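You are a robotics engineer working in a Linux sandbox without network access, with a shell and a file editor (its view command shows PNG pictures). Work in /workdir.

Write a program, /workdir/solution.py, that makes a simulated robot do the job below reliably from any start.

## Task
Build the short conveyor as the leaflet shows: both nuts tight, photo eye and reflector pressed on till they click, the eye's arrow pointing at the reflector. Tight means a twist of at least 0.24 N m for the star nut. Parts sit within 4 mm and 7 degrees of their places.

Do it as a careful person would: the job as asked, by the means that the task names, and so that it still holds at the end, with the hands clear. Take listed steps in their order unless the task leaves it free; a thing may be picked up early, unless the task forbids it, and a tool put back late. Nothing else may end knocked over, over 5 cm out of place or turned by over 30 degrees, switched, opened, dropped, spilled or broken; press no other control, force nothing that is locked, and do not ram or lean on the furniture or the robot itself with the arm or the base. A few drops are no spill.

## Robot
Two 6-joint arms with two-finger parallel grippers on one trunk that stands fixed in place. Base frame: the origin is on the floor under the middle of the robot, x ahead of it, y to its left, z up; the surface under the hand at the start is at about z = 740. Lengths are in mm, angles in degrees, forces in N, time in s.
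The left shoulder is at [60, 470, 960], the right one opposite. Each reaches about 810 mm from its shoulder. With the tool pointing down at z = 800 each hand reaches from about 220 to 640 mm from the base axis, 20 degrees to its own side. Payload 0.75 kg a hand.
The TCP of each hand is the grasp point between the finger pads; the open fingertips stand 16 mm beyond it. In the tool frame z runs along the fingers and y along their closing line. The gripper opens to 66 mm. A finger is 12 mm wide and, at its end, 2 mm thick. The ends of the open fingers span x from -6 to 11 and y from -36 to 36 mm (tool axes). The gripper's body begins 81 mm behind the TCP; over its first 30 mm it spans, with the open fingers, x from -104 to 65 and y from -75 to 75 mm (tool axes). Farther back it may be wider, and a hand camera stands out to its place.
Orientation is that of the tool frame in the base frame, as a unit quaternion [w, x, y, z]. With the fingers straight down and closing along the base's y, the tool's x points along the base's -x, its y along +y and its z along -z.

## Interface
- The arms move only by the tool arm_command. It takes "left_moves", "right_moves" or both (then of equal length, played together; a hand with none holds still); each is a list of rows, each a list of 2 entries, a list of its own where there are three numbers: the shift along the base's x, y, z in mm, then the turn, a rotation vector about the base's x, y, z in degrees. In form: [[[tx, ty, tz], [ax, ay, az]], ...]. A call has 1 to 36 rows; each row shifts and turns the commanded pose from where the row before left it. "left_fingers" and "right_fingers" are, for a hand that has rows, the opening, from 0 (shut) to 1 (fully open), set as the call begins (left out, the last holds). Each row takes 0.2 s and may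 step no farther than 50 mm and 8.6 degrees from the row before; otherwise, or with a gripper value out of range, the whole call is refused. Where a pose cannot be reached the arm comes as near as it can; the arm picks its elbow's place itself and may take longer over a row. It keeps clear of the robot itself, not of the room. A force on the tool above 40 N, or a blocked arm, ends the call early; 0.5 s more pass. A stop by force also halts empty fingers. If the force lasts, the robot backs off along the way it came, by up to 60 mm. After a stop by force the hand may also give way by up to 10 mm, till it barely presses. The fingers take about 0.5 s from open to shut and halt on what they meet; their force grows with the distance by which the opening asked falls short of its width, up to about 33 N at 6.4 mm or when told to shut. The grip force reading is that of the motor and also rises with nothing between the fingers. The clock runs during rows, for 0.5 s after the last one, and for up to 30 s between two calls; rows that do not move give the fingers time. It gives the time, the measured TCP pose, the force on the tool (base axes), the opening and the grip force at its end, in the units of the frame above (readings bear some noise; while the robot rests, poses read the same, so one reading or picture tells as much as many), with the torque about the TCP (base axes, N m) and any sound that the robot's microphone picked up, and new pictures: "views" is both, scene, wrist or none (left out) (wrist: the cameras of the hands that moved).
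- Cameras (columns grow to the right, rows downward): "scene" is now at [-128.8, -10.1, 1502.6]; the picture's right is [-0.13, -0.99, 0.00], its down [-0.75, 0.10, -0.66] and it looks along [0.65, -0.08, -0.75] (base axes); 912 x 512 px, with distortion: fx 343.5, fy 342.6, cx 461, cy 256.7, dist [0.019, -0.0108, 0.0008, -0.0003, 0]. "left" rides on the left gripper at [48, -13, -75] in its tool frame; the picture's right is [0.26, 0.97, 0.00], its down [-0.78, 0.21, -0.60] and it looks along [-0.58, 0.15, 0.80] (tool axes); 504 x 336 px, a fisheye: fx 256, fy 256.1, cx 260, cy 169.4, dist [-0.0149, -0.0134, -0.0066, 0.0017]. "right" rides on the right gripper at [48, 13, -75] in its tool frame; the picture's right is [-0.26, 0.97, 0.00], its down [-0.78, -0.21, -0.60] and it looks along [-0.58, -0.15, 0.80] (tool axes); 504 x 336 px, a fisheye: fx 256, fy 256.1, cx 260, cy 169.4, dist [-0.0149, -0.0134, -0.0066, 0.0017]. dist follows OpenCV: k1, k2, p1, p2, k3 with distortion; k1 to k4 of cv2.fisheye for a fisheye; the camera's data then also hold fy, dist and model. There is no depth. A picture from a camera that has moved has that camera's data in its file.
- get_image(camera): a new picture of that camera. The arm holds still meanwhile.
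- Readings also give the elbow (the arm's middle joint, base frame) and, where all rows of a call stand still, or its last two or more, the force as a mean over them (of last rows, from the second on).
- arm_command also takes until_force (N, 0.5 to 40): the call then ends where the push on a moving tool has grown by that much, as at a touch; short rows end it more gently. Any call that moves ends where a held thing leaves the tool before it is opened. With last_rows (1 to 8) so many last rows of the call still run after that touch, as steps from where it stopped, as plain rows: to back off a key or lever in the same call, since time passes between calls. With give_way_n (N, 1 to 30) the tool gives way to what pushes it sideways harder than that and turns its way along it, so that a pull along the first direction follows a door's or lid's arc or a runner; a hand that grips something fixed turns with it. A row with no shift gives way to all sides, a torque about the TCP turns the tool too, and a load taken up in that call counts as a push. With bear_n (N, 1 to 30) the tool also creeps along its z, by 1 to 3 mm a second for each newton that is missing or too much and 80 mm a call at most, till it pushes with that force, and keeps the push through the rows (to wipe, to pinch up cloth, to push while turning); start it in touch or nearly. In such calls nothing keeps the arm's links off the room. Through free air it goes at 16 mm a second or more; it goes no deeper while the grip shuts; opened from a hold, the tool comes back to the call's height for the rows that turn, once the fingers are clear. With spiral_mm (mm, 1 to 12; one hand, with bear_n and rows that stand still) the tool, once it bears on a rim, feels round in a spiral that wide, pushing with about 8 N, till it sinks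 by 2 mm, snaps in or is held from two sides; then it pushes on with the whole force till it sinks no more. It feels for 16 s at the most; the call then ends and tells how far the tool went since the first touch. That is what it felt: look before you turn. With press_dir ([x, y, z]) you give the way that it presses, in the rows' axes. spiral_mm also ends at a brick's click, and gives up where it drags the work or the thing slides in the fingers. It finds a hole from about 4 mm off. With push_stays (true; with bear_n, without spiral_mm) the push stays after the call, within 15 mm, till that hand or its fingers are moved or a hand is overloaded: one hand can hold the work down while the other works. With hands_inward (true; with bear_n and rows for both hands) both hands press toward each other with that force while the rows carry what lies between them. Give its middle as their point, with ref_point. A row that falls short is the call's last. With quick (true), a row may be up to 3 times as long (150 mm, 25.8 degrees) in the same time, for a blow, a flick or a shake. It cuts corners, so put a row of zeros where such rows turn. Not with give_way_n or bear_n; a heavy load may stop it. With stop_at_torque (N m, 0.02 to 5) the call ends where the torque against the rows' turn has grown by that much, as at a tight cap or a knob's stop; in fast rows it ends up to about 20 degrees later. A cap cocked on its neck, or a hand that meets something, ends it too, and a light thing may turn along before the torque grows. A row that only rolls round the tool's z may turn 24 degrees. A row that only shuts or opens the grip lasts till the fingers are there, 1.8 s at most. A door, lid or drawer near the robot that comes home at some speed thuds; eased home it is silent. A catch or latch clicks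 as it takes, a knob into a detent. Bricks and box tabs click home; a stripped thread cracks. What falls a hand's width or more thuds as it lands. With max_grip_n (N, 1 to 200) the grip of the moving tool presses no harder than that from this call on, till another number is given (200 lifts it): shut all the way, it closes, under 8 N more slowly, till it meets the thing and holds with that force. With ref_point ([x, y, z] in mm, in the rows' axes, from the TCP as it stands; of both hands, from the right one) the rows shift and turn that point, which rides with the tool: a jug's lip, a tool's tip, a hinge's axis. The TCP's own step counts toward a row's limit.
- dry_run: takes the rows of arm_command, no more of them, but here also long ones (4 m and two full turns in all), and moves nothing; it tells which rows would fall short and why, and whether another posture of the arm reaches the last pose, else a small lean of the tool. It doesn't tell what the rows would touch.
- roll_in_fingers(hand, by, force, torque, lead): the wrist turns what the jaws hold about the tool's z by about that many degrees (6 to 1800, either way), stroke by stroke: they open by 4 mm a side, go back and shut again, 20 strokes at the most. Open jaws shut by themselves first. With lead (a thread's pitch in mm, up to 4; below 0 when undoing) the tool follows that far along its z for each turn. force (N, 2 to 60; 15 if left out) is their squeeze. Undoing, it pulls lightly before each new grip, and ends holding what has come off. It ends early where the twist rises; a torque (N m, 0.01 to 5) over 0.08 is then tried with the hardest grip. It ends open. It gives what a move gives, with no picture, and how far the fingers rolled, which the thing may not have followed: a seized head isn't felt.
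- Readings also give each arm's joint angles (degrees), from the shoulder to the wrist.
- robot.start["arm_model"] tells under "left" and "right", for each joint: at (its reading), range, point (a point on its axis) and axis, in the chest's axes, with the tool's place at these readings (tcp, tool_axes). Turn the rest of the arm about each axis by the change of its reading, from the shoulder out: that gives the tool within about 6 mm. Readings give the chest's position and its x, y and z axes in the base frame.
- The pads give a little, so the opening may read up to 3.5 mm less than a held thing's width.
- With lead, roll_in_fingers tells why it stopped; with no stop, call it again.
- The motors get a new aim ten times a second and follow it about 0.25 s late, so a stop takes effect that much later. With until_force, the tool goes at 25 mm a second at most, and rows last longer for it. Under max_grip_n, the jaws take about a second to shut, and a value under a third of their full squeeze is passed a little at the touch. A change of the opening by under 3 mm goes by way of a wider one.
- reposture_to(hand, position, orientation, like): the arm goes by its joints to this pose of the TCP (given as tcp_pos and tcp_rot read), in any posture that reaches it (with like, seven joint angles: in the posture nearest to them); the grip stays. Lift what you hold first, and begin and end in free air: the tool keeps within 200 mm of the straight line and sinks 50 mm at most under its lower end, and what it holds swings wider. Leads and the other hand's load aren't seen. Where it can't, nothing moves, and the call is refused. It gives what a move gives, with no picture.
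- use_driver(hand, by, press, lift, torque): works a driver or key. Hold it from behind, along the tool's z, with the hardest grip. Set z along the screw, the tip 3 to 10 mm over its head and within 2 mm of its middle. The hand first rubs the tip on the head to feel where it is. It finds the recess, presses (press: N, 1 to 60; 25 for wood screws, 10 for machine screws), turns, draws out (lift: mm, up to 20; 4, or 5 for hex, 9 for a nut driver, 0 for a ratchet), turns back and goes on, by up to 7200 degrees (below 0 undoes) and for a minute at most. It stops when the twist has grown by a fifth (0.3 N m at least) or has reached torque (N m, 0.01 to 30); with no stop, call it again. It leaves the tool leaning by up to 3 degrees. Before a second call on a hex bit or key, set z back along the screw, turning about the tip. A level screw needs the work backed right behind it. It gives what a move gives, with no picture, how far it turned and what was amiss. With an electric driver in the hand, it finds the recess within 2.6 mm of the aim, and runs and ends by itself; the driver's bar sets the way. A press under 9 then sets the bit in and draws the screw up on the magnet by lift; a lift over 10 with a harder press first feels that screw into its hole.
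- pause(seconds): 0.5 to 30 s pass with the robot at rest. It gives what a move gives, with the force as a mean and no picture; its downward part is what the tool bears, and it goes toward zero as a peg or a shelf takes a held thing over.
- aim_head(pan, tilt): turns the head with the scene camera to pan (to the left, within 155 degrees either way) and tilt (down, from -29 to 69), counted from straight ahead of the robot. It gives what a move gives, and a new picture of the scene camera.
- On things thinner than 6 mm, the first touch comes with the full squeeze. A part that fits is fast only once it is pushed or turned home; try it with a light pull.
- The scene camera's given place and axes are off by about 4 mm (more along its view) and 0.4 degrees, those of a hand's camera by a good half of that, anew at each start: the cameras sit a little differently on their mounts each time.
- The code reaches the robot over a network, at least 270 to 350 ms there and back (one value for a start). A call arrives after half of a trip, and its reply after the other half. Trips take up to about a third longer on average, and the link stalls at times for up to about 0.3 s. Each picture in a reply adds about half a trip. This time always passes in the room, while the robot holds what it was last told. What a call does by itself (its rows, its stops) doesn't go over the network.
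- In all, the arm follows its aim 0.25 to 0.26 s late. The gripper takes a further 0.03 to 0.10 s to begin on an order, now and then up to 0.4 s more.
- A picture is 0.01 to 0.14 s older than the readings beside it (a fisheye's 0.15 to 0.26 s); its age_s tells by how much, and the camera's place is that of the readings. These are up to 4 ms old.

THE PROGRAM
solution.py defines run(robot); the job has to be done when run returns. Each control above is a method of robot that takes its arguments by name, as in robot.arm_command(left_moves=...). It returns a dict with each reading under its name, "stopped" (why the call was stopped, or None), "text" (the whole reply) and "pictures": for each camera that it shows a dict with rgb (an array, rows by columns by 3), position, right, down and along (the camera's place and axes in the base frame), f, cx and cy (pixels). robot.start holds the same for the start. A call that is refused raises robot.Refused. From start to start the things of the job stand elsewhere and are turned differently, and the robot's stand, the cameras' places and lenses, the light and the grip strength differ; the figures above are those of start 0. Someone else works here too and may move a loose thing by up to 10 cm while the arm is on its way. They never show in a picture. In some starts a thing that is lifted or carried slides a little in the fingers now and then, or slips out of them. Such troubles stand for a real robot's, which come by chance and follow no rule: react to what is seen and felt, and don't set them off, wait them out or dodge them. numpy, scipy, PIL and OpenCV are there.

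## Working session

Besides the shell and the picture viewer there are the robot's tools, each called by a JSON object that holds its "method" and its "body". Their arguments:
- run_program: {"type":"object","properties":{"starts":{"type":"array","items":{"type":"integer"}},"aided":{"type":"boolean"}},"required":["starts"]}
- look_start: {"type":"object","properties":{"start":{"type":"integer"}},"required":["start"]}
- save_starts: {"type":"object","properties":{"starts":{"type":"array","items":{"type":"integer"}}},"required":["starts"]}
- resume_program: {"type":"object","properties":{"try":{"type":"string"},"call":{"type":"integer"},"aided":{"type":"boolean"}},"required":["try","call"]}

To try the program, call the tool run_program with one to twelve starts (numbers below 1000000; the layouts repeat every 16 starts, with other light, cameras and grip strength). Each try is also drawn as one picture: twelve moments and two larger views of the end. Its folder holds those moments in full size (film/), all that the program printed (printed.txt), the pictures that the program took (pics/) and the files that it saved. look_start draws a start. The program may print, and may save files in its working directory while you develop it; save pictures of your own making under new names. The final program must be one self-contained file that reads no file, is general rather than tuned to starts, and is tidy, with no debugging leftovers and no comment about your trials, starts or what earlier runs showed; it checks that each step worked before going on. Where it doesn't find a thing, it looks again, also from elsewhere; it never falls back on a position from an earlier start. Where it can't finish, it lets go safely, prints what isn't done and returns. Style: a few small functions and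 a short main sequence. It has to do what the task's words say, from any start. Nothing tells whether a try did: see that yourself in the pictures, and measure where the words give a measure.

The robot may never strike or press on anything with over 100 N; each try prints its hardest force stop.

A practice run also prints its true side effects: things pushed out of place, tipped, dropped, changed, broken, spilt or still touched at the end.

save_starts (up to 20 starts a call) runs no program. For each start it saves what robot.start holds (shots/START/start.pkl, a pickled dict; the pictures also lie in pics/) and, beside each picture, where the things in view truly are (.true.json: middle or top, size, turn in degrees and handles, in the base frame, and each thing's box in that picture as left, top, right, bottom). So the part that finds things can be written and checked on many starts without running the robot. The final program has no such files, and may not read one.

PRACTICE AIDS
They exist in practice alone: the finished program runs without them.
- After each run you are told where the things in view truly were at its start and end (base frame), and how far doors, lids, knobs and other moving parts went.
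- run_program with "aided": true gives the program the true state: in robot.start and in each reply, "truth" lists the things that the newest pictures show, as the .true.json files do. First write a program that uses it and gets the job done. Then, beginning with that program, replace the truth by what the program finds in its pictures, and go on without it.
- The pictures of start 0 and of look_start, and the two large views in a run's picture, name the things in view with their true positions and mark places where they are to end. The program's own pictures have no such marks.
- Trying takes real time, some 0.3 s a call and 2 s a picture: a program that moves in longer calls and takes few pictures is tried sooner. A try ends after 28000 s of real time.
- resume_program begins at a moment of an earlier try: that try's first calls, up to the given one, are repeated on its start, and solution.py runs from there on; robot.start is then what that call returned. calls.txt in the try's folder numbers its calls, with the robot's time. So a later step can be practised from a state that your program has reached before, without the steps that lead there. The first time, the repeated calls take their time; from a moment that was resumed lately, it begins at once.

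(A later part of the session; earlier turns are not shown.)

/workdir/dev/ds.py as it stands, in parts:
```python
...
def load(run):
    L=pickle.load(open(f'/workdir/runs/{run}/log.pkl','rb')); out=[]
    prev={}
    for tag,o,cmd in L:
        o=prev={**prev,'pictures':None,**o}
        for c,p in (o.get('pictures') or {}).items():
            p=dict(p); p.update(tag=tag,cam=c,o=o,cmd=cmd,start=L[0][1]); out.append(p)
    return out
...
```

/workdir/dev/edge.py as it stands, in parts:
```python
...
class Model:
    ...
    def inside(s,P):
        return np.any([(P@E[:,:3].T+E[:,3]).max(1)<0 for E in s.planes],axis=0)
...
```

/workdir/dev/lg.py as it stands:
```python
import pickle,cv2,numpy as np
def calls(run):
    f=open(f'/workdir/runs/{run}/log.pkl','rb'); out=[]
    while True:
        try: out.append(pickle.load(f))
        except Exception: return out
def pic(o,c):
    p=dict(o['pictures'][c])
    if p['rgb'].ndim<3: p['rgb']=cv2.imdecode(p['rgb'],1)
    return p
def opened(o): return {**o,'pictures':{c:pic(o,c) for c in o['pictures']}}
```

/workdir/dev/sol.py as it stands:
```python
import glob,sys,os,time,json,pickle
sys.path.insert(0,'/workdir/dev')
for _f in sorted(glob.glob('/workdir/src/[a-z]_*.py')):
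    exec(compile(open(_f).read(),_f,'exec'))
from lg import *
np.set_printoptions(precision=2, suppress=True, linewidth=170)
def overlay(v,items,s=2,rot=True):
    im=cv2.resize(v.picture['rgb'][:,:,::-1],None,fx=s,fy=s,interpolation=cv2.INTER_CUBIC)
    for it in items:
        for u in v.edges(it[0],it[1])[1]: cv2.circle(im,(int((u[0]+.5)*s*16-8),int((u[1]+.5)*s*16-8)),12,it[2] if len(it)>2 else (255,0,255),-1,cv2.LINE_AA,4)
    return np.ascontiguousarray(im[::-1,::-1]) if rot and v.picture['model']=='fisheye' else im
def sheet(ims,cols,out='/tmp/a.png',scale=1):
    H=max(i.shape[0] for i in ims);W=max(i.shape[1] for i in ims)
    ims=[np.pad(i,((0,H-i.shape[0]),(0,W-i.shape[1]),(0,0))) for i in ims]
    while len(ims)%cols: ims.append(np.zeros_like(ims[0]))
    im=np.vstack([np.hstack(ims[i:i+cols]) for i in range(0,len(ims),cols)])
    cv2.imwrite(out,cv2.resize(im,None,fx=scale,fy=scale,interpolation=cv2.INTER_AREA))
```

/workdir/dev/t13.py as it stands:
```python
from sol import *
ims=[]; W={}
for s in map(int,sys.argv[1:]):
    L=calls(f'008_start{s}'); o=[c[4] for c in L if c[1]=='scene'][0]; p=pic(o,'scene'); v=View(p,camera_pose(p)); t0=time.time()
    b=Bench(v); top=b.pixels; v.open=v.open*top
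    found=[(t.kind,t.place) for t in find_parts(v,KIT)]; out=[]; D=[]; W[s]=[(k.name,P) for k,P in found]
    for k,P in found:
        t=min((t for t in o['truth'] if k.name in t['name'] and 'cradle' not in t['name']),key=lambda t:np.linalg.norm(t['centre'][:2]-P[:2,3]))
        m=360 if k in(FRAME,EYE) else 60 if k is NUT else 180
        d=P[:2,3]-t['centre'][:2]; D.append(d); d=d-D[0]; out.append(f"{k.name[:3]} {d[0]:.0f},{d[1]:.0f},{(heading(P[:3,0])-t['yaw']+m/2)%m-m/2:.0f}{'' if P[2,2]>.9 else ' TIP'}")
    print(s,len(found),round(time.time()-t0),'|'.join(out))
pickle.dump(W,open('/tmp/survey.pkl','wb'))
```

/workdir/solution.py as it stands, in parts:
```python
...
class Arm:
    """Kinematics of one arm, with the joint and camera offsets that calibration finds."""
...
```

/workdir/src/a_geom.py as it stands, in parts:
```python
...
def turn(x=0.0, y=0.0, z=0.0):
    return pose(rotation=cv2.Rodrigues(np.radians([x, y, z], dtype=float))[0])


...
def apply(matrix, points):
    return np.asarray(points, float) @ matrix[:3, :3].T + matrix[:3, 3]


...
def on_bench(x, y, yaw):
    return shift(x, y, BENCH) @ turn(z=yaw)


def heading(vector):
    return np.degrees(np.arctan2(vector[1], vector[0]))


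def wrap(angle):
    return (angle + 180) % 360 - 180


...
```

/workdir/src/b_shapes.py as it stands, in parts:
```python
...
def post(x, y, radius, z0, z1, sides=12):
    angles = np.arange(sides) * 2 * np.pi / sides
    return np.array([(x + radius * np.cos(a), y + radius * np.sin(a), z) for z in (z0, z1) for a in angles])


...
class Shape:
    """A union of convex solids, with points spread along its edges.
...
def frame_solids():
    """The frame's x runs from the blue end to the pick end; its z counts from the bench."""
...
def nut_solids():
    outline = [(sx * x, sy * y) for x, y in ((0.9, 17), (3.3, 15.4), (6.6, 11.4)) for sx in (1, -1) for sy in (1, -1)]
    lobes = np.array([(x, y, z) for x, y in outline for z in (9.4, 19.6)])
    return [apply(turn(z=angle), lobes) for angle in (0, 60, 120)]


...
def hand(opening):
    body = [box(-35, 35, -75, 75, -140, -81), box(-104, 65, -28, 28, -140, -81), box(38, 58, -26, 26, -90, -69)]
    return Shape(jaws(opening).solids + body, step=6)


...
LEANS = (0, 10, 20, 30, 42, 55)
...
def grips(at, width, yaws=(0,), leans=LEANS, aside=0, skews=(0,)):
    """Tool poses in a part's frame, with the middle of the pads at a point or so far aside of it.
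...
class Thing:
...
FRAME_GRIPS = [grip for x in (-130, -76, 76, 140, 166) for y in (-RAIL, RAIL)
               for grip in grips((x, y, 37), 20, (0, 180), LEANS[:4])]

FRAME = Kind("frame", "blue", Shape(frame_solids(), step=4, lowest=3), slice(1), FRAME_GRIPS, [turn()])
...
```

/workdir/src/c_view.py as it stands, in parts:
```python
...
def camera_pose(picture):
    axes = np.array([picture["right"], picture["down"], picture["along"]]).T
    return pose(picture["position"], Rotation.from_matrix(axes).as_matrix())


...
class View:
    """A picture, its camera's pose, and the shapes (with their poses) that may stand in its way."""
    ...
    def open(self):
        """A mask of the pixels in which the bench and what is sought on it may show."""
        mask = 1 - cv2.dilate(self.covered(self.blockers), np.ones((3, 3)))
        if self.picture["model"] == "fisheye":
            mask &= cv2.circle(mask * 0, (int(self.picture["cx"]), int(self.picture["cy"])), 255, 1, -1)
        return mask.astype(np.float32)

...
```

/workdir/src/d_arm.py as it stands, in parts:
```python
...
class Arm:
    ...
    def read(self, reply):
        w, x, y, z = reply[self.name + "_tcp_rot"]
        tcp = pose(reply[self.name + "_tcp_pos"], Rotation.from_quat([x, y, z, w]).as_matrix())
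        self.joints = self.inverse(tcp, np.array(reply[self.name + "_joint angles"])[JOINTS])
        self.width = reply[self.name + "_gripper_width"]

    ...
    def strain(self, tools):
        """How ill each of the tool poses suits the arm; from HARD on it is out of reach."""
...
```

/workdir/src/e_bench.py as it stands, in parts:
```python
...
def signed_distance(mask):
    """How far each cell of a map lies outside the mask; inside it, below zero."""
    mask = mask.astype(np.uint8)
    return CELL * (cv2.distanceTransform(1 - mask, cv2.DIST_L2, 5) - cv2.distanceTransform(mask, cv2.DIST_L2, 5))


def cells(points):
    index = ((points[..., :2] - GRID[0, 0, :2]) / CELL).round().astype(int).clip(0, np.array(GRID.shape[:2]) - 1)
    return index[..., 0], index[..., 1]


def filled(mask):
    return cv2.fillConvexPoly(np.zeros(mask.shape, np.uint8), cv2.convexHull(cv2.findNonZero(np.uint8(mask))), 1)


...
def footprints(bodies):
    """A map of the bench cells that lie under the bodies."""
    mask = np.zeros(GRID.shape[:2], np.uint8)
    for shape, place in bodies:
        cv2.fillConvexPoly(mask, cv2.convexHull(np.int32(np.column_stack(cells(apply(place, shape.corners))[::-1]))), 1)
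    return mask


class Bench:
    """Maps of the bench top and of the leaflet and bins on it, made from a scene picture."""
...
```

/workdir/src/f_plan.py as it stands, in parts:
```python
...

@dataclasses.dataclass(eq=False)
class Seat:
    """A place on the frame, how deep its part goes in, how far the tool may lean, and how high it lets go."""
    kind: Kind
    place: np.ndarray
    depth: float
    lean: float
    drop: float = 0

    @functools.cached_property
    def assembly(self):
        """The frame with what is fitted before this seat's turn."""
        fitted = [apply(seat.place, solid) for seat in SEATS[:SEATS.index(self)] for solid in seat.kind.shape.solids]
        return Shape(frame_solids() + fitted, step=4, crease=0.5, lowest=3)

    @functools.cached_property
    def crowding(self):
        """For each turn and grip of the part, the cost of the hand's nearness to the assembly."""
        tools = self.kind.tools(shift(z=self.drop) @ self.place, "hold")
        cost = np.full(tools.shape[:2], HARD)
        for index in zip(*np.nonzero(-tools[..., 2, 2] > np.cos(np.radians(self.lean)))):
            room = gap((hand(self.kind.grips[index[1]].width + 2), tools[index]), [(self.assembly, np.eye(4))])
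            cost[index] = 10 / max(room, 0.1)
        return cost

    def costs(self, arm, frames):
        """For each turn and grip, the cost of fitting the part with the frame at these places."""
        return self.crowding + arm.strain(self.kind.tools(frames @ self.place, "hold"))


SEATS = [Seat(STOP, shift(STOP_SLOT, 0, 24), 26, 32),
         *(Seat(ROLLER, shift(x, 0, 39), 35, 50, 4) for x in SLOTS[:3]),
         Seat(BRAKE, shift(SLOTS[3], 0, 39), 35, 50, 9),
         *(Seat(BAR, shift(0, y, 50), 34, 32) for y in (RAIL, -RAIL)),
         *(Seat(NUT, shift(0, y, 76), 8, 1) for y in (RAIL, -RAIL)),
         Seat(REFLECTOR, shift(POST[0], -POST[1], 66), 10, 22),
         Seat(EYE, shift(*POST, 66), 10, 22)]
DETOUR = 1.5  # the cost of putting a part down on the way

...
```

```bash
cd /workdir && python3 - <<'E'
s=open('src/f_plan.py').read()
a=s.index("DETOUR = ")
s=s[:a]+'''DETOUR = 2.5  # the cost of putting a part down on the way
Plan = collections.namedtuple("Plan", "cost arm grip pick spot")


def planar(place):
    return np.r_[place[:2, 3], heading(place[:3, 0])]


def on_bench_all(poses):
    return np.array([on_bench(*each) for each in poses])


def least(room, kind, places):
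    """The least value of a map along the rim of a kind's footprint, for each of the places."""
    corners = kind.shape.corners[ConvexHull(kind.shape.corners[:, :2]).vertices]
    rim = np.vstack([np.linspace(a, b, 2 + int(np.linalg.norm(b - a) / 15))
                     for a, b in zip(corners, np.roll(corners, 1, 0))])
    return room[cells(rim @ np.swapaxes(places[..., :3, :3], -1, -2) + places[..., None, :3, 3])].min(-1)


class Layout:
    """What stands where on the bench, and how it is best moved."""

    def __init__(self, arms, bench, things):
        self.arms, self.bench, self.fitted = arms, bench, 0
        self.frame, *self.parts = things
        rollers = footprints([part.body for part in self.parts if part.kind.raised])
        self.cradle = signed_distance(filled(rollers) if rollers.any() else rollers)

    @property
    def assembly(self):
        return assembly(self.fitted), self.frame.place

    def others(self, thing):
        return [part.body for part in self.parts if part is not thing] + [self.assembly] * (thing is not self.frame)

    def gap(self, body, thing):
        """The room round a body that belongs to the handling of a thing."""
        return min(gap(body, self.others(thing) + [(TRUNK, np.eye(4))]), self.bench.gap(body))

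    def stand(self):
        """End on and as near as the bench allows, the whole frame is within reach of upright hands."""
        ahead = GRID[:, GRID.shape[1] // 2]
        return on_bench(max(390, ahead[self.bench.inside[cells(ahead)] > 0, 0].min() + 105), 0, 180)

    def way_to_stand(self):
        """Places of the frame on its way to the stand, bowed to keep clear of other things."""
        start, t = planar(self.frame.place), np.linspace(0, 1, 25)[:, None]
        change = planar(self.stand()) - start
        change[2] = wrap(change[2])
        parts = [signed_distance(footprints([part.body])) for part in self.parts]

        def cost(way):
            fixed = least(np.minimum(self.cradle, self.bench.clear + 15), FRAME, way).clip(None, 30)
            return (np.sum([least(room, FRAME, way).min() < 20 for room in parts]) - fixed.min() / 4
                    - fixed.mean() / 4 + np.linalg.norm(np.diff(way[:, :2, 3], axis=0), axis=1).sum() / 100)

        bows = itertools.product((0, -0.25 * abs(change[0])), np.array([0, -0.3, 0.3, -0.6]) * abs(change[2]), [0])
        return min((on_bench_all(start + t * change + np.sin(np.pi * t) * bow) for bow in bows), key=cost)

    def drag_grips(self, way):
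        """As much of the way as two grips on the frame allow, and these grips."""
        tools = FRAME.tools(way, "hold")[:, 0]
        crowded = [crowding(min(gap((hand(grip.opening), grip.pick), [(self.assembly[0], np.eye(4))]),
                                self.gap((hand(grip.opening), tool), self.frame)))
                   for grip, tool in zip(FRAME.grips, tools[0])]
        left, right = (np.maximum.accumulate(arm.strain(tools)) + crowded for arm in self.arms)
        cost = left[:, :, None] + right[:, None]
        for points in (tools[..., :3, 3], tools[..., :3, 3] - 140 * tools[..., :3, 2]):
            apart = points[:, :, None] - points[:, None]
            near = (np.linalg.norm(apart, axis=-1) < 225) | (apart[..., 1] < -20)
            cost += 100 * np.logical_or.accumulate(near)
        steps = np.arange(len(way))
        last = np.argmin(cost.min((1, 2)) - 0.25 * steps - 3 * (steps == steps[-1]) + 100 * (steps < 4))
        indices = np.unravel_index(cost[last].argmin(), cost.shape[1:])
        return way[:last + 1], {arm: FRAME.grips[index] for arm, index in zip(self.arms, indices)}

    def pick_costs(self, arm, part):
        """For each turn and grip, the cost of picking a part up."""
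        tools = part.kind.tools(part.place, "pick")
        cost = arm.strain(tools) + [grip.cost for grip in part.kind.grips]
        cost += (3 - np.einsum("...ij,ij", tools[..., :3, :3], arm.tool[:3, :3])) / 20
        for index in zip(*np.nonzero(cost < HARD)):
            cost[index] += crowding(self.gap((hand(part.kind.grips[index[1]].opening), tools[index]), part))
        return cost + 20 * (cost > HARD)

    def plan(self, part, seat, way):
        """The best next move of a part toward its seat: into it, or to a spot clear of the frame's way."""
        kind, swept = part.kind, signed_distance(footprints([(FRAME.shape, place) for place in way]))
        picks = {arm: self.pick_costs(arm, part) for arm in self.arms}
        fits = {arm: seat.costs(arm, way[-1]).min(0) for arm in self.arms}
        in_the_way = len(way) > 1 and least(swept, kind, part.place) < 20

        def plan_for(cost, arm, grip, spot=None):
            pick = kind.tools(part.place, "pick")[picks[arm][:, grip].argmin(), grip]
            return Plan(cost, arm, grip, pick, spot)

        totals = [(picks[arm].min(0) + fits[arm] + 100 * in_the_way, arm) for arm in self.arms]
        best = min((plan_for(total.min(), arm, total.argmin()) for total, arm in totals), key=first)
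        if best.cost < 2 * DETOUR or kind.raised:
            return best
        for cost, arm, grip, spot in self.detours(part, picks, fits, swept):
            tools = kind.tools(spot, "hold")[:, grip]
            body = hand(kind.grips[grip].opening), tools[arm.strain(tools).argmin()]
            best = min(best, plan_for(cost + crowding(self.gap(body, part)), arm, grip, spot), key=first)
        return best

    def detours(self, part, picks, fits, swept):
        """The most promising (cost, arm, grip, spot) for putting a part down on the bench."""
        kind, yaws = part.kind, range(0, 360 // len(part.kind.alike), 30)
        spots = on_bench_all(itertools.product(range(270, 640, 25), range(-660, 661, 30), yaws))
        room = np.minimum.reduce([self.bench.room + 10, self.cradle, signed_distance(footprints(self.others(part)))])
        free = least(room, kind, spots)
        chosen = np.nonzero(free > 25)[0]
        chosen = chosen[::1 + len(chosen) // 1200]
        spots, free = spots[chosen], free[chosen]
        apart = np.linalg.norm(spots[:, :2, 3] - part.place[:2, 3], axis=1)
        own = DETOUR + 40 / free + apart / 1000 + 100 * (apart < 40)
        margin = least(swept, kind, spots)
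        holds = {arm: arm.strain(kind.tools(spots, "hold")).min(1) for arm in self.arms}
        for arm, other in itertools.product(self.arms, repeat=2):
            onward = (holds[other] + fits[other]).min(1) + 40 / margin.clip(1, None) + 100 * (margin < 35)
            if other is not arm:
                onward = np.minimum(onward, holds[other].min(1) + fits[other].min() + 3 * DETOUR)
            total = picks[arm].min(0) + holds[arm] + (own + onward)[:, None]
            for spot in np.argsort(total.min(1))[:12]:
                yield total[spot].min(), arm, total[spot].argmin(), spots[spot]


'''
a=s.index("    @functools.cached_property\n    def assembly"); b=s.index("    @functools.cached_property\n    def crowding")
s=s[:a]+s[b:]
s=s.replace('''            room = gap((hand(self.kind.grips[index[1]].width + 2), tools[index]), [(self.assembly, np.eye(4))])
            cost[index] = 10 / max(room, 0.1)
        return cost
''','''            body = hand(self.kind.grips[index[1]].width + 2), tools[index]
            cost[index] = crowding(gap(body, [(assembly(SEATS.index(self)), np.eye(4))]))
        return cost
''').replace("cost = np.full(tools.shape[:2], HARD)","cost = np.full(tools.shape[:2], 3 * HARD)")
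s=s.replace('''@dataclasses.dataclass(eq=False)
class Seat''','''def crowding(room):
    return 10 / max(room, 0.7) - 10 / AMPLE


@functools.cache
def assembly(fitted):
    """The frame with so many of its seats filled."""
    solids = [apply(seat.place, solid) for seat in SEATS[:fitted] for solid in seat.kind.shape.solids]
    return Shape(frame_solids() + solids, step=4, crease=0.5, lowest=3)


@dataclasses.dataclass(eq=False)
class Seat''')
s=s.replace('''    def costs(self, arm, frames):
        """For each turn and grip, the cost of fitting the part with the frame at these places."""
        return self.crowding + arm.strain(self.kind.tools(frames @ self.place, "hold"))''','''    def costs(self, arm, frame):
        """For each turn and grip, the cost of fitting the part with the frame at this place."""
        cost = self.crowding + arm.strain(self.kind.tools(frame @ self.place, "hold"))
        return cost + 20 * (cost > HARD)''')
open('src/f_plan.py','w').write(s)
E
cat > dev/t16.py <<'E'
from sol import *
np.set_printoptions(precision=0)
W=pickle.load(open('/tmp/survey.pkl','rb')); K={k.name:k for k in KIT}
def lean(T): return np.degrees(np.arccos(np.clip(-T[2,2],-1,1)))
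for s in map(int,sys.argv[1:]):
    L=calls(f'008_start{s}'); st=opened(L[0][4]); arms=[Arm(n,st) for n in('left','right')]
    p=pic([c[4] for c in L if c[1]=='scene'][0],'scene'); b=Bench(View(p,camera_pose(p))); T=[Thing(K[n],P) for n,P in W[s]]; t0=time.time()
    lay=Layout(arms,b,T); way=lay.way_to_stand(); out=[]; todo=list(lay.parts)
    def say(p,part): out.append(f"{part.kind.name[:3]} {p.arm.name[0].upper()}{p.cost:.0f}/{lean(p.pick):.0f}"+('' if p.spot is None else f">{planar(p.spot)}"))
    for seat in sorted(SEATS,key=lambda s:s.kind is not BAR):
        if seat.kind.raised: continue
        p,part=min(((lay.plan(q,seat,way),q) for q in todo if q.kind is seat.kind),key=lambda x:x[0].cost); todo.remove(part)
        for hop in range(3):
            if p.spot is None: break
            say(p,part); part.place=p.spot; p=lay.plan(part,seat,way)
    out.append(f"\n   clear {least(lay.cradle,FRAME,way).min():.0f} {least(b.clear,FRAME,way).min():.0f}")
    while len(way)>1:
        w,g=lay.drag_grips(way); out.append(f"drag{len(w)} "+' '.join(f"{x.pick[:2,3]}{lean(x.pick):.0f}:{a.strain(w@x.pick).max():.0f}" for a,x in g.items())); way=way[len(w)-1:]; lay.frame.place=way[0]
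        if 1<len(way)<5: out.append('short'); break
    way=way[-1:]; lay.frame.place=way[0]; out.append('\n  ')
    for seat in SEATS:
        p,part=min(((lay.plan(q,seat,way),q) for q in lay.parts if q.kind is seat.kind),key=lambda x:x[0].cost)
        for hop in range(3):
            say(p,part)
            if p.spot is None: break
            part.place=p.spot; p=lay.plan(part,seat,way)
        lay.parts.remove(part); lay.fitted+=1
    print(s,round(time.time()-t0),*out)
E
OMP_NUM_THREADS=1 python3 dev/t16.py 0 3 6 8 13 14 > /tmp/o1 & OMP_NUM_THREADS=1 python3 dev/t16.py 1 2 4 5 7 9 > /tmp/o2; wait; cat /tmp/o1 /tmp/o2 | sed 's/\. */ /g'
```

```text
0 26 gui R6/0>[ 520 -600 0 ] gui L10/30>[470 450 0 ] sta R44/10>[320 -60 30 ] sta L7/20>[545 540 30 ] 
   clear 52 62 drag10 [-80 -82 ]30:2 [166 -82 ]0:0 drag16 [-76 -82 ]0:3 [166 82 ]0:0 
   end R0/0 pla L4/10 pla L2/16 pla L5/31 bra L4/10 gui R1/0 gui L1/0 sta L16/0>[295 180 30 ] sta L26/42>[ 295 -180 30 ] sta R1/0 sta R48/10>[ 295 -180 30 ] sta R18/0>[ 370 -150 30 ] sta R17/10>[ 295 -180 30 ] ref R4/20 pho R1/0
3 12 gui R6/0>[ 520 -480 0 ] gui L6/10>[520 570 0 ] end R12/42>[ 595 -330 150 ] sta R42/42>[320 180 30 ] 
   clear 76 106 drag25 [-127 -82 ]20:2 [169 -82 ]20:3 
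   end R1/10 pla L4/10 pla L2/10 pla L1/23 bra L4/10 gui R1/0 gui L1/0 sta L18/0>[370 150 30 ] sta L17/10>[295 180 30 ] sta L18/0>[370 150 30 ] sta R47/20>[ 295 -180 30 ] sta R18/0>[ 370 -150 30 ] sta R17/10>[ 295 -180 30 ] ref R4/20 pho R1/10
6 13 gui R7/0>[ 470 -480 0 ] gui L5/0>[470 570 0 ] end R14/42>[ 370 -570 90 ] sta R46/0>[270 0 30 ] sta L5/0>[295 210 30 ] 
   clear 50 88 drag25 [-74 -82 ]10:1 [169 82 ]20:2 
   end R0/0 pla L4/10 pla L2/10 pla L1/0 bra L4/10 gui R1/0 gui L1/0 sta L18/0>[370 150 30 ] sta L17/10>[270 180 30 ] sta L17/0>[320 180 30 ] sta R49/0>[ 270 -180 30 ] sta R18/0>[ 370 -150 30 ] sta R17/10>[ 270 -180 30 ] ref R4/20 pho R1/0
8 11 gui R7/10>[ 495 -480 0 ] gui L5/0>[495 600 0 ] sta R46/10>[320 30 30 ] sta L5/0>[295 240 0 ] 
   clear 28 48 drag25 [-74 -82 ]10:1 [169 -82 ]20:3 
   end R0/0 pla L4/10 pla L2/10 pla L1/12 bra L4/10 gui R1/0 gui L1/0 sta L16/0>[270 180 30 ] sta L17/0>[320 180 30 ] sta L16/0>[270 180 30 ] sta R54/42>[270 180 30 ] sta L1/0 ref R4/20 pho R1/0
13 11 gui R12/42>[ 445 -480 0 ] gui L5/0>[495 630 0 ] sta R44/42>[270 180 0 ] ref R7/0>[ 495 -270 120 ] pho R5/0>[ 545 -360 90 ] 
   clear 32 44 drag25 [-74 -82 ]10:1 [169 -82 ]20:3 
   end R0/0 pla L4/16 pla L2/10 pla L2/25 bra L4/10 gui R1/0 gui L1/0 sta L17/0>[320 180 30 ] sta L16/0>[270 180 30 ] sta L17/0>[320 180 30 ] sta R48/10>[ 270 -180 30 ] sta R18/0>[ 320 -180 30 ] sta R16/0>[ 270 -180 30 ] ref R3/20 pho R1/0
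14 13 gui R7/10>[ 595 -600 0 ] gui R15/20>[395 0 90 ] gui L7/20>[595 480 0 ] end R14/42>[ 395 -450 0 ] sta R48/10>[395 -30 30 ] sta L8/20>[395 390 0 ] 
   clear 36 112 drag8 [170 82 ]30:3 [-79 82 ]20:2 drag18 [144 -82 ]30:3 [-74 82 ]10:4 
   end R0/0 pla L6/16 pla L10/16 pla L4/31 bra L6/16 gui R2/10 gui L2/10 sta L26/0>[420 150 30 ] sta L28/10>[370 180 30 ] sta L25/0>[420 150 30 ] sta R64/42>[ 420 -150 30 ] sta R28/10>[ 370 -180 30 ] sta R26/0>[ 420 -150 30 ] ref R7/20 pho R1/0
1 25 gui R7/10>[ 495 -480 0 ] gui L5/0>[495 600 0 ] sta R45/0>[295 0 30 ] sta L5/0>[295 330 0 ] 
   clear 64 61 drag25 [-74 -82 ]10:1 [169 -82 ]20:3 
   end R3/30 pla L4/10 pla L2/10 pla L1/23 bra L4/10 gui R1/0 gui L1/0 sta L16/0>[270 180 30 ] sta L17/0>[320 180 30 ] sta L16/0>[270 180 30 ] sta R49/0>[ 295 -180 30 ] sta R18/0>[ 370 -150 30 ] sta R18/10>[ 295 -180 30 ] ref R4/20 pho R1/0
2 14 gui R5/0>[ 520 -630 0 ] gui L7/20>[495 480 0 ] sta R46/0>[320 -30 30 ] sta L6/10>[395 390 30 ] 
   clear 35 70 drag5 [-80 -82 ]30:4 [166 -82 ]0:0 drag5 [-80 -82 ]30:11 [166 -82 ]0:0 drag17 [-128 -82 ]10:29 [166 82 ]0:0 
   end R0/10 pla L3/16 pla L2/10 pla L1/25 bra L4/10 gui R1/0 gui L1/0 sta L16/0>[270 180 30 ] sta L17/0>[320 180 30 ] sta L16/0>[270 180 30 ] sta R48/0>[ 295 -180 30 ] sta R18/0>[ 370 -150 30 ] sta R17/10>[ 295 -180 30 ] ref R4/20 pho R1/0
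4 12 gui R5/0>[ 470 -570 0 ] gui L6/10>[470 540 0 ] sta R41/42>[270 180 0 ] 
   clear 34 20 drag25 [-127 -82 ]20:3 [169 82 ]20:3 
   end R0/0 pla L4/10 pla L2/16 pla L3/30 bra L4/10 gui R1/0 gui L1/0 sta L17/0>[320 180 30 ] sta L15/0>[270 180 30 ] sta L17/0>[320 180 30 ] sta R47/0>[ 270 -180 30 ] sta R18/0>[ 320 -180 30 ] sta R16/0>[ 270 -180 30 ] ref R4/20 pho R1/0
5 11 gui R7/20>[ 495 -540 0 ] gui L5/0>[495 600 0 ] sta R44/30>[345 60 30 ] sta L5/0>[345 240 0 ] 
   clear 55 72 drag25 [-76 -82 ]0:3 [169 -82 ]20:3 
   end R0/0 pla L4/10 pla L2/10 pla L1/16 bra L4/10 gui R1/0 gui L1/0 sta L16/0>[295 180 30 ] sta L18/0>[370 150 30 ] sta L17/10>[295 180 30 ] sta R48/30>[ 295 -180 30 ] sta R18/0>[ 370 -150 30 ] sta R17/10>[ 295 -180 30 ] ref R4/20 pho R1/0
7 12 gui R5/0>[ 495 -540 0 ] gui L7/20>[495 510 0 ] end R4/10>[ 570 -450 90 ] sta R46/10>[320 30 30 ] sta L5/0>[320 330 0 ] 
   clear 32 64 drag25 [-76 -82 ]0:5 [169 -82 ]20:3 
   end R0/0 pla L4/16 pla L4/12 pla L2/31 bra L4/10 gui R1/0 gui L1/0 sta L16/0>[270 180 30 ] sta L17/0>[320 180 30 ] sta L16/0>[270 180 30 ] sta R49/0>[ 270 -180 30 ] sta R18/0>[ 320 -180 30 ] sta R16/0>[ 270 -180 30 ] ref R4/20 pho R1/0
9 10 gui R5/0>[ 520 -630 0 ] gui L9/30>[470 480 0 ] sta R44/30>[320 90 30 ] sta L5/0>[320 360 0 ] 
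   clear 36 72 drag6 [-80 -82 ]30:1 [166 -82 ]0:0 drag20 [-76 -82 ]0:6 [166 82 ]0:0 
   end R0/0 pla L4/16 pla L2/10 pla L2/25 bra L4/10 gui R1/0 gui L1/0 sta L16/0>[295 180 30 ] sta L18/0>[370 150 30 ] sta L17/10>[295 180 30 ] sta R54/42>[295 180 30 ] sta L1/0 ref R4/20 pho R1/0
```

```bash
cd /workdir && cat > /tmp/d.py <<'E'
exec(open('/workdir/dev/t16.py').read().split("    for seat in sorted")[0].replace('from sol','import sys;sys.path.insert(0,"/workdir/dev")\nfrom sol'))
lay.frame.place=way[-1]; lay.fitted=7
for seat in SEATS[7:9]:
    print([seat.costs(a,way[-1]).min(0) for a in arms])
for q in lay.parts:
    if q.kind is NUT: print(planar(q.place),q.place[2],[lay.pick_costs(a,q).min(0) for a in arms], lay.plan(q,SEATS[7],way[-1:])[:3])
E
python3 /tmp/d.py 1
```

```text
[array([58., 52., 53., 57., 80., 61., 80., 57., 53., 52., 59.]), array([54., 52., 51., 51., 50.,  1., 50., 51., 51., 52., 54.])]
[array([54., 52., 51., 51., 50.,  1., 50., 51., 51., 52., 54.]), array([58., 52., 53., 57., 80., 61., 80., 57., 53., 52., 59.])]
[ 435. -204.   -4.] [  0.   0.   1. 731.] [array([147., 127., 123., 128., 142., 162., 141., 128., 122., 127., 147.]), array([37., 36., 35., 34., 34., 33., 34., 35., 35., 36., 37.])] (np.float64(33.39861399289129), <sol.Arm object at 0x7f8c1984afd0>, np.int64(5))
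[ 522. -188.   12.] [  0.   0.   1. 731.] [array([154., 138., 137., 147., 165., 188., 163., 146., 137., 138., 154.]), array([32., 36., 32., 34., 34., 32., 34., 34., 32., 36., 33.])] (np.float64(32.63717844043443), <sol.Arm object at 0x7f8c1984afd0>, np.int64(5))
```

```bash
cd /workdir && python3 - <<'E'
s=open('src/b_shapes.py').read()
s=s.replace("    return [apply(turn(z=angle), lobes) for angle in (0, 60, 120)]","    return [apply(turn(z=angle), lobes) for angle in (0, 60, 120)] + [post(0, 0, 7, 0, 9.4)]")
s=s.replace('''               for grip in grips((x, y, 37), 20, (0, 180), LEANS[:4])]
''','''               for grip in grips((x, y, 40), 20, (0, 180), LEANS[:4])]
FRAME_GRIPS += [grip for y in (-35, 35) for grip in grips((-161.3, y, 47), 26, (90, 270), LEANS[:5])]
''')
open('src/b_shapes.py','w').write(s)
s=open('src/f_plan.py').read()
s=s.replace("apart / 1000","apart / 500")
open('src/f_plan.py','w').write(s)
E
(OMP_NUM_THREADS=1 python3 dev/t13.py 0 3 6 8 13 14 1 2 4 5 7 9 | cut -d'|' -f9,10 | tr '\n' ' '); OMP_NUM_THREADS=1 python3 dev/t16.py 0 3 6 8 13 14 > /tmp/o1 & OMP_NUM_THREADS=1 python3 dev/t16.py 1 2 4 5 7 9 > /tmp/o2; wait; cat /tmp/o1 /tmp/o2 | sed 's/\. */ /g'
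```

```text
sta 1,2,25|sta -0,1,13 sta 0,-3,0|sta -1,-2,-4 sta -1,3,-15|sta -2,2,-16 sta 2,4,2|sta -2,3,9 sta 1,-3,-3|sta 0,-1,-2 sta -3,1,-5|sta -3,-1,-5 sta 2,3,9|sta -0,4,-3 sta -0,2,3|sta -1,1,8 sta -3,5,-4|sta -2,4,5 sta -0,-0,3|sta 1,1,-3 sta -3,2,7|sta -2,1,5 sta -0,-1,-1|sta 1,2,2 0 29 gui R6/0>[ 520 -570 0 ] gui L7/10>[520 480 0 ] sta R13/0>[320 -30 30 ] sta L6/10>[295 210 30 ] 
   clear 24 62 drag19 [-161 -40 ]30:1 [166 -82 ]0:0 drag7 [-74 -82 ]10:1 [166 82 ]0:0 
   end R0/0 pla L4/10 pla L2/16 pla L5/31 bra L4/10 gui R1/0 gui L1/0 sta R1/0 sta L1/0 ref R4/20 pho R1/0
3 9 gui R6/0>[ 520 -480 0 ] gui L7/10>[520 570 0 ] end R12/42>[ 595 -330 150 ] sta R12/0>[320 -30 30 ] sta L6/10>[345 210 0 ] 
   clear 76 106 drag25 [-127 -82 ]20:2 [169 -82 ]20:3 
   end R1/10 pla L4/10 pla L2/10 pla L1/23 bra L4/10 gui R1/0 gui L1/0 sta R1/0 sta L1/0 ref R4/20 pho R1/10
6 12 gui R7/0>[ 470 -480 0 ] gui L6/0>[470 570 0 ] end R14/42>[ 370 -570 90 ] sta R13/0>[270 0 30 ] sta L5/0>[295 210 30 ] 
   clear 50 88 drag25 [-74 -82 ]10:1 [169 82 ]20:2 
   end R0/0 pla L4/10 pla L2/10 pla L1/0 bra L4/10 gui R1/0 gui L1/0 sta R1/0 sta L1/0 ref R4/20 pho R1/0
8 13 gui R8/10>[ 495 -480 0 ] gui L6/0>[495 600 0 ] sta R16/0>[320 -30 30 ] sta L6/10>[320 210 30 ] 
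   clear 28 48 drag25 [-74 -82 ]10:1 [169 -82 ]20:3 
   end R0/0 pla L4/10 pla L2/10 pla L1/12 bra L4/10 gui R1/0 gui L1/0 sta R1/0 sta L1/0 ref R4/20 pho R1/0
13 12 gui R12/42>[ 445 -480 0 ] gui L6/0>[495 630 0 ] sta R6/20>[ 545 -300 0 ] sta R17/30>[320 90 30 ] sta L5/0>[320 240 0 ] ref R7/0>[ 470 -240 120 ] pho R5/0>[ 295 -330 90 ] 
   clear 32 44 drag25 [-74 -82 ]10:1 [169 -82 ]20:3 
   end R0/0 pla L4/16 pla L2/10 pla L2/25 bra L4/10 gui R1/0 gui L1/0 sta R1/0 sta L1/0 ref R3/20 pho R1/0
14 10 gui R7/10>[ 595 -600 0 ] gui R15/20>[395 0 90 ] gui L8/20>[595 480 0 ] end R14/42>[ 395 -450 0 ] sta R15/0>[395 -60 30 ] sta L10/30>[395 390 0 ] 
   clear 36 112 drag14 [170 82 ]30:3 [-161 40 ]30:1 drag12 [166 -82 ]0:0 [-73 82 ]20:2 
   end R0/0 pla L6/16 pla L10/16 pla L4/31 bra L6/16 gui R2/10 gui L2/10 sta R2/0 sta L2/0 ref R7/20 pho R1/0
1 27 gui R8/10>[ 495 -450 0 ] gui L6/0>[495 600 0 ] sta R13/0>[295 -30 30 ] sta L6/10>[295 210 30 ] 
   clear 64 61 drag25 [-74 -82 ]10:1 [169 -82 ]20:3 
   end R3/30 pla L4/10 pla L2/10 pla L1/23 bra L4/10 gui R1/0 gui L1/0 sta R1/0 sta L1/0 ref R4/20 pho R1/0
2 12 gui R6/0>[ 520 -630 0 ] gui L8/20>[495 480 0 ] sta R13/0>[320 -30 30 ] sta L6/10>[295 210 30 ] 
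   clear 35 70 drag10 [-161 -40 ]30:2 [166 -82 ]0:0 drag5 [-161 -40 ]30:3 [166 -82 ]0:0 drag12 [-161 -41 ]42:6 [74 82 ]10:0 
   end R0/10 pla L3/16 pla L2/10 pla L1/25 bra L4/10 gui R1/0 gui L1/0 sta R1/0 sta L1/0 ref R4/20 pho R1/0
4 12 gui R6/0>[ 470 -540 0 ] gui L6/10>[470 540 0 ] sta R13/0>[295 -30 30 ] sta L6/10>[295 210 30 ] 
   clear 34 20 drag25 [-127 -82 ]20:3 [169 82 ]20:3 
   end R0/0 pla L4/10 pla L2/16 pla L3/30 bra L4/10 gui R1/0 gui L1/0 sta R1/0 sta L1/0 ref R4/20 pho R1/0
5 9 gui R8/20>[ 495 -540 0 ] gui L6/0>[495 600 0 ] sta R12/0>[320 -30 30 ] sta L6/10>[345 240 0 ] 
   clear 55 72 drag25 [-76 -82 ]0:3 [169 -82 ]20:3 
   end R0/0 pla L4/10 pla L2/10 pla L1/16 bra L4/10 gui R1/0 gui L1/0 sta R1/0 sta L1/0 ref R4/20 pho R1/0
7 13 gui R6/0>[ 495 -540 0 ] gui L7/20>[495 510 0 ] end R4/10>[ 570 -420 90 ] sta R13/10>[320 0 30 ] sta L5/0>[320 300 0 ] 
   clear 32 64 drag15 [-161 -40 ]30:1 [166 -82 ]0:0 drag11 [-74 -82 ]10:4 [166 82 ]0:0 
   end R0/0 pla L4/16 pla L4/12 pla L2/31 bra L4/10 gui R1/0 gui L1/0 sta R1/0 sta L1/0 ref R4/20 pho R1/0
9 11 gui R6/0>[ 520 -630 0 ] gui L8/20>[495 510 0 ] sta R12/0>[320 -30 30 ] sta L6/10>[320 240 0 ] 
   clear 36 72 drag14 [-161 -40 ]30:1 [166 -82 ]0:0 drag12 [-76 -82 ]0:6 [166 82 ]0:0 
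   end R0/0 pla L4/16 pla L2/10 pla L2/25 bra L4/10 gui R1/0 gui L1/0 sta R1/0 sta L1/0 ref R4/20 pho R1/0
```

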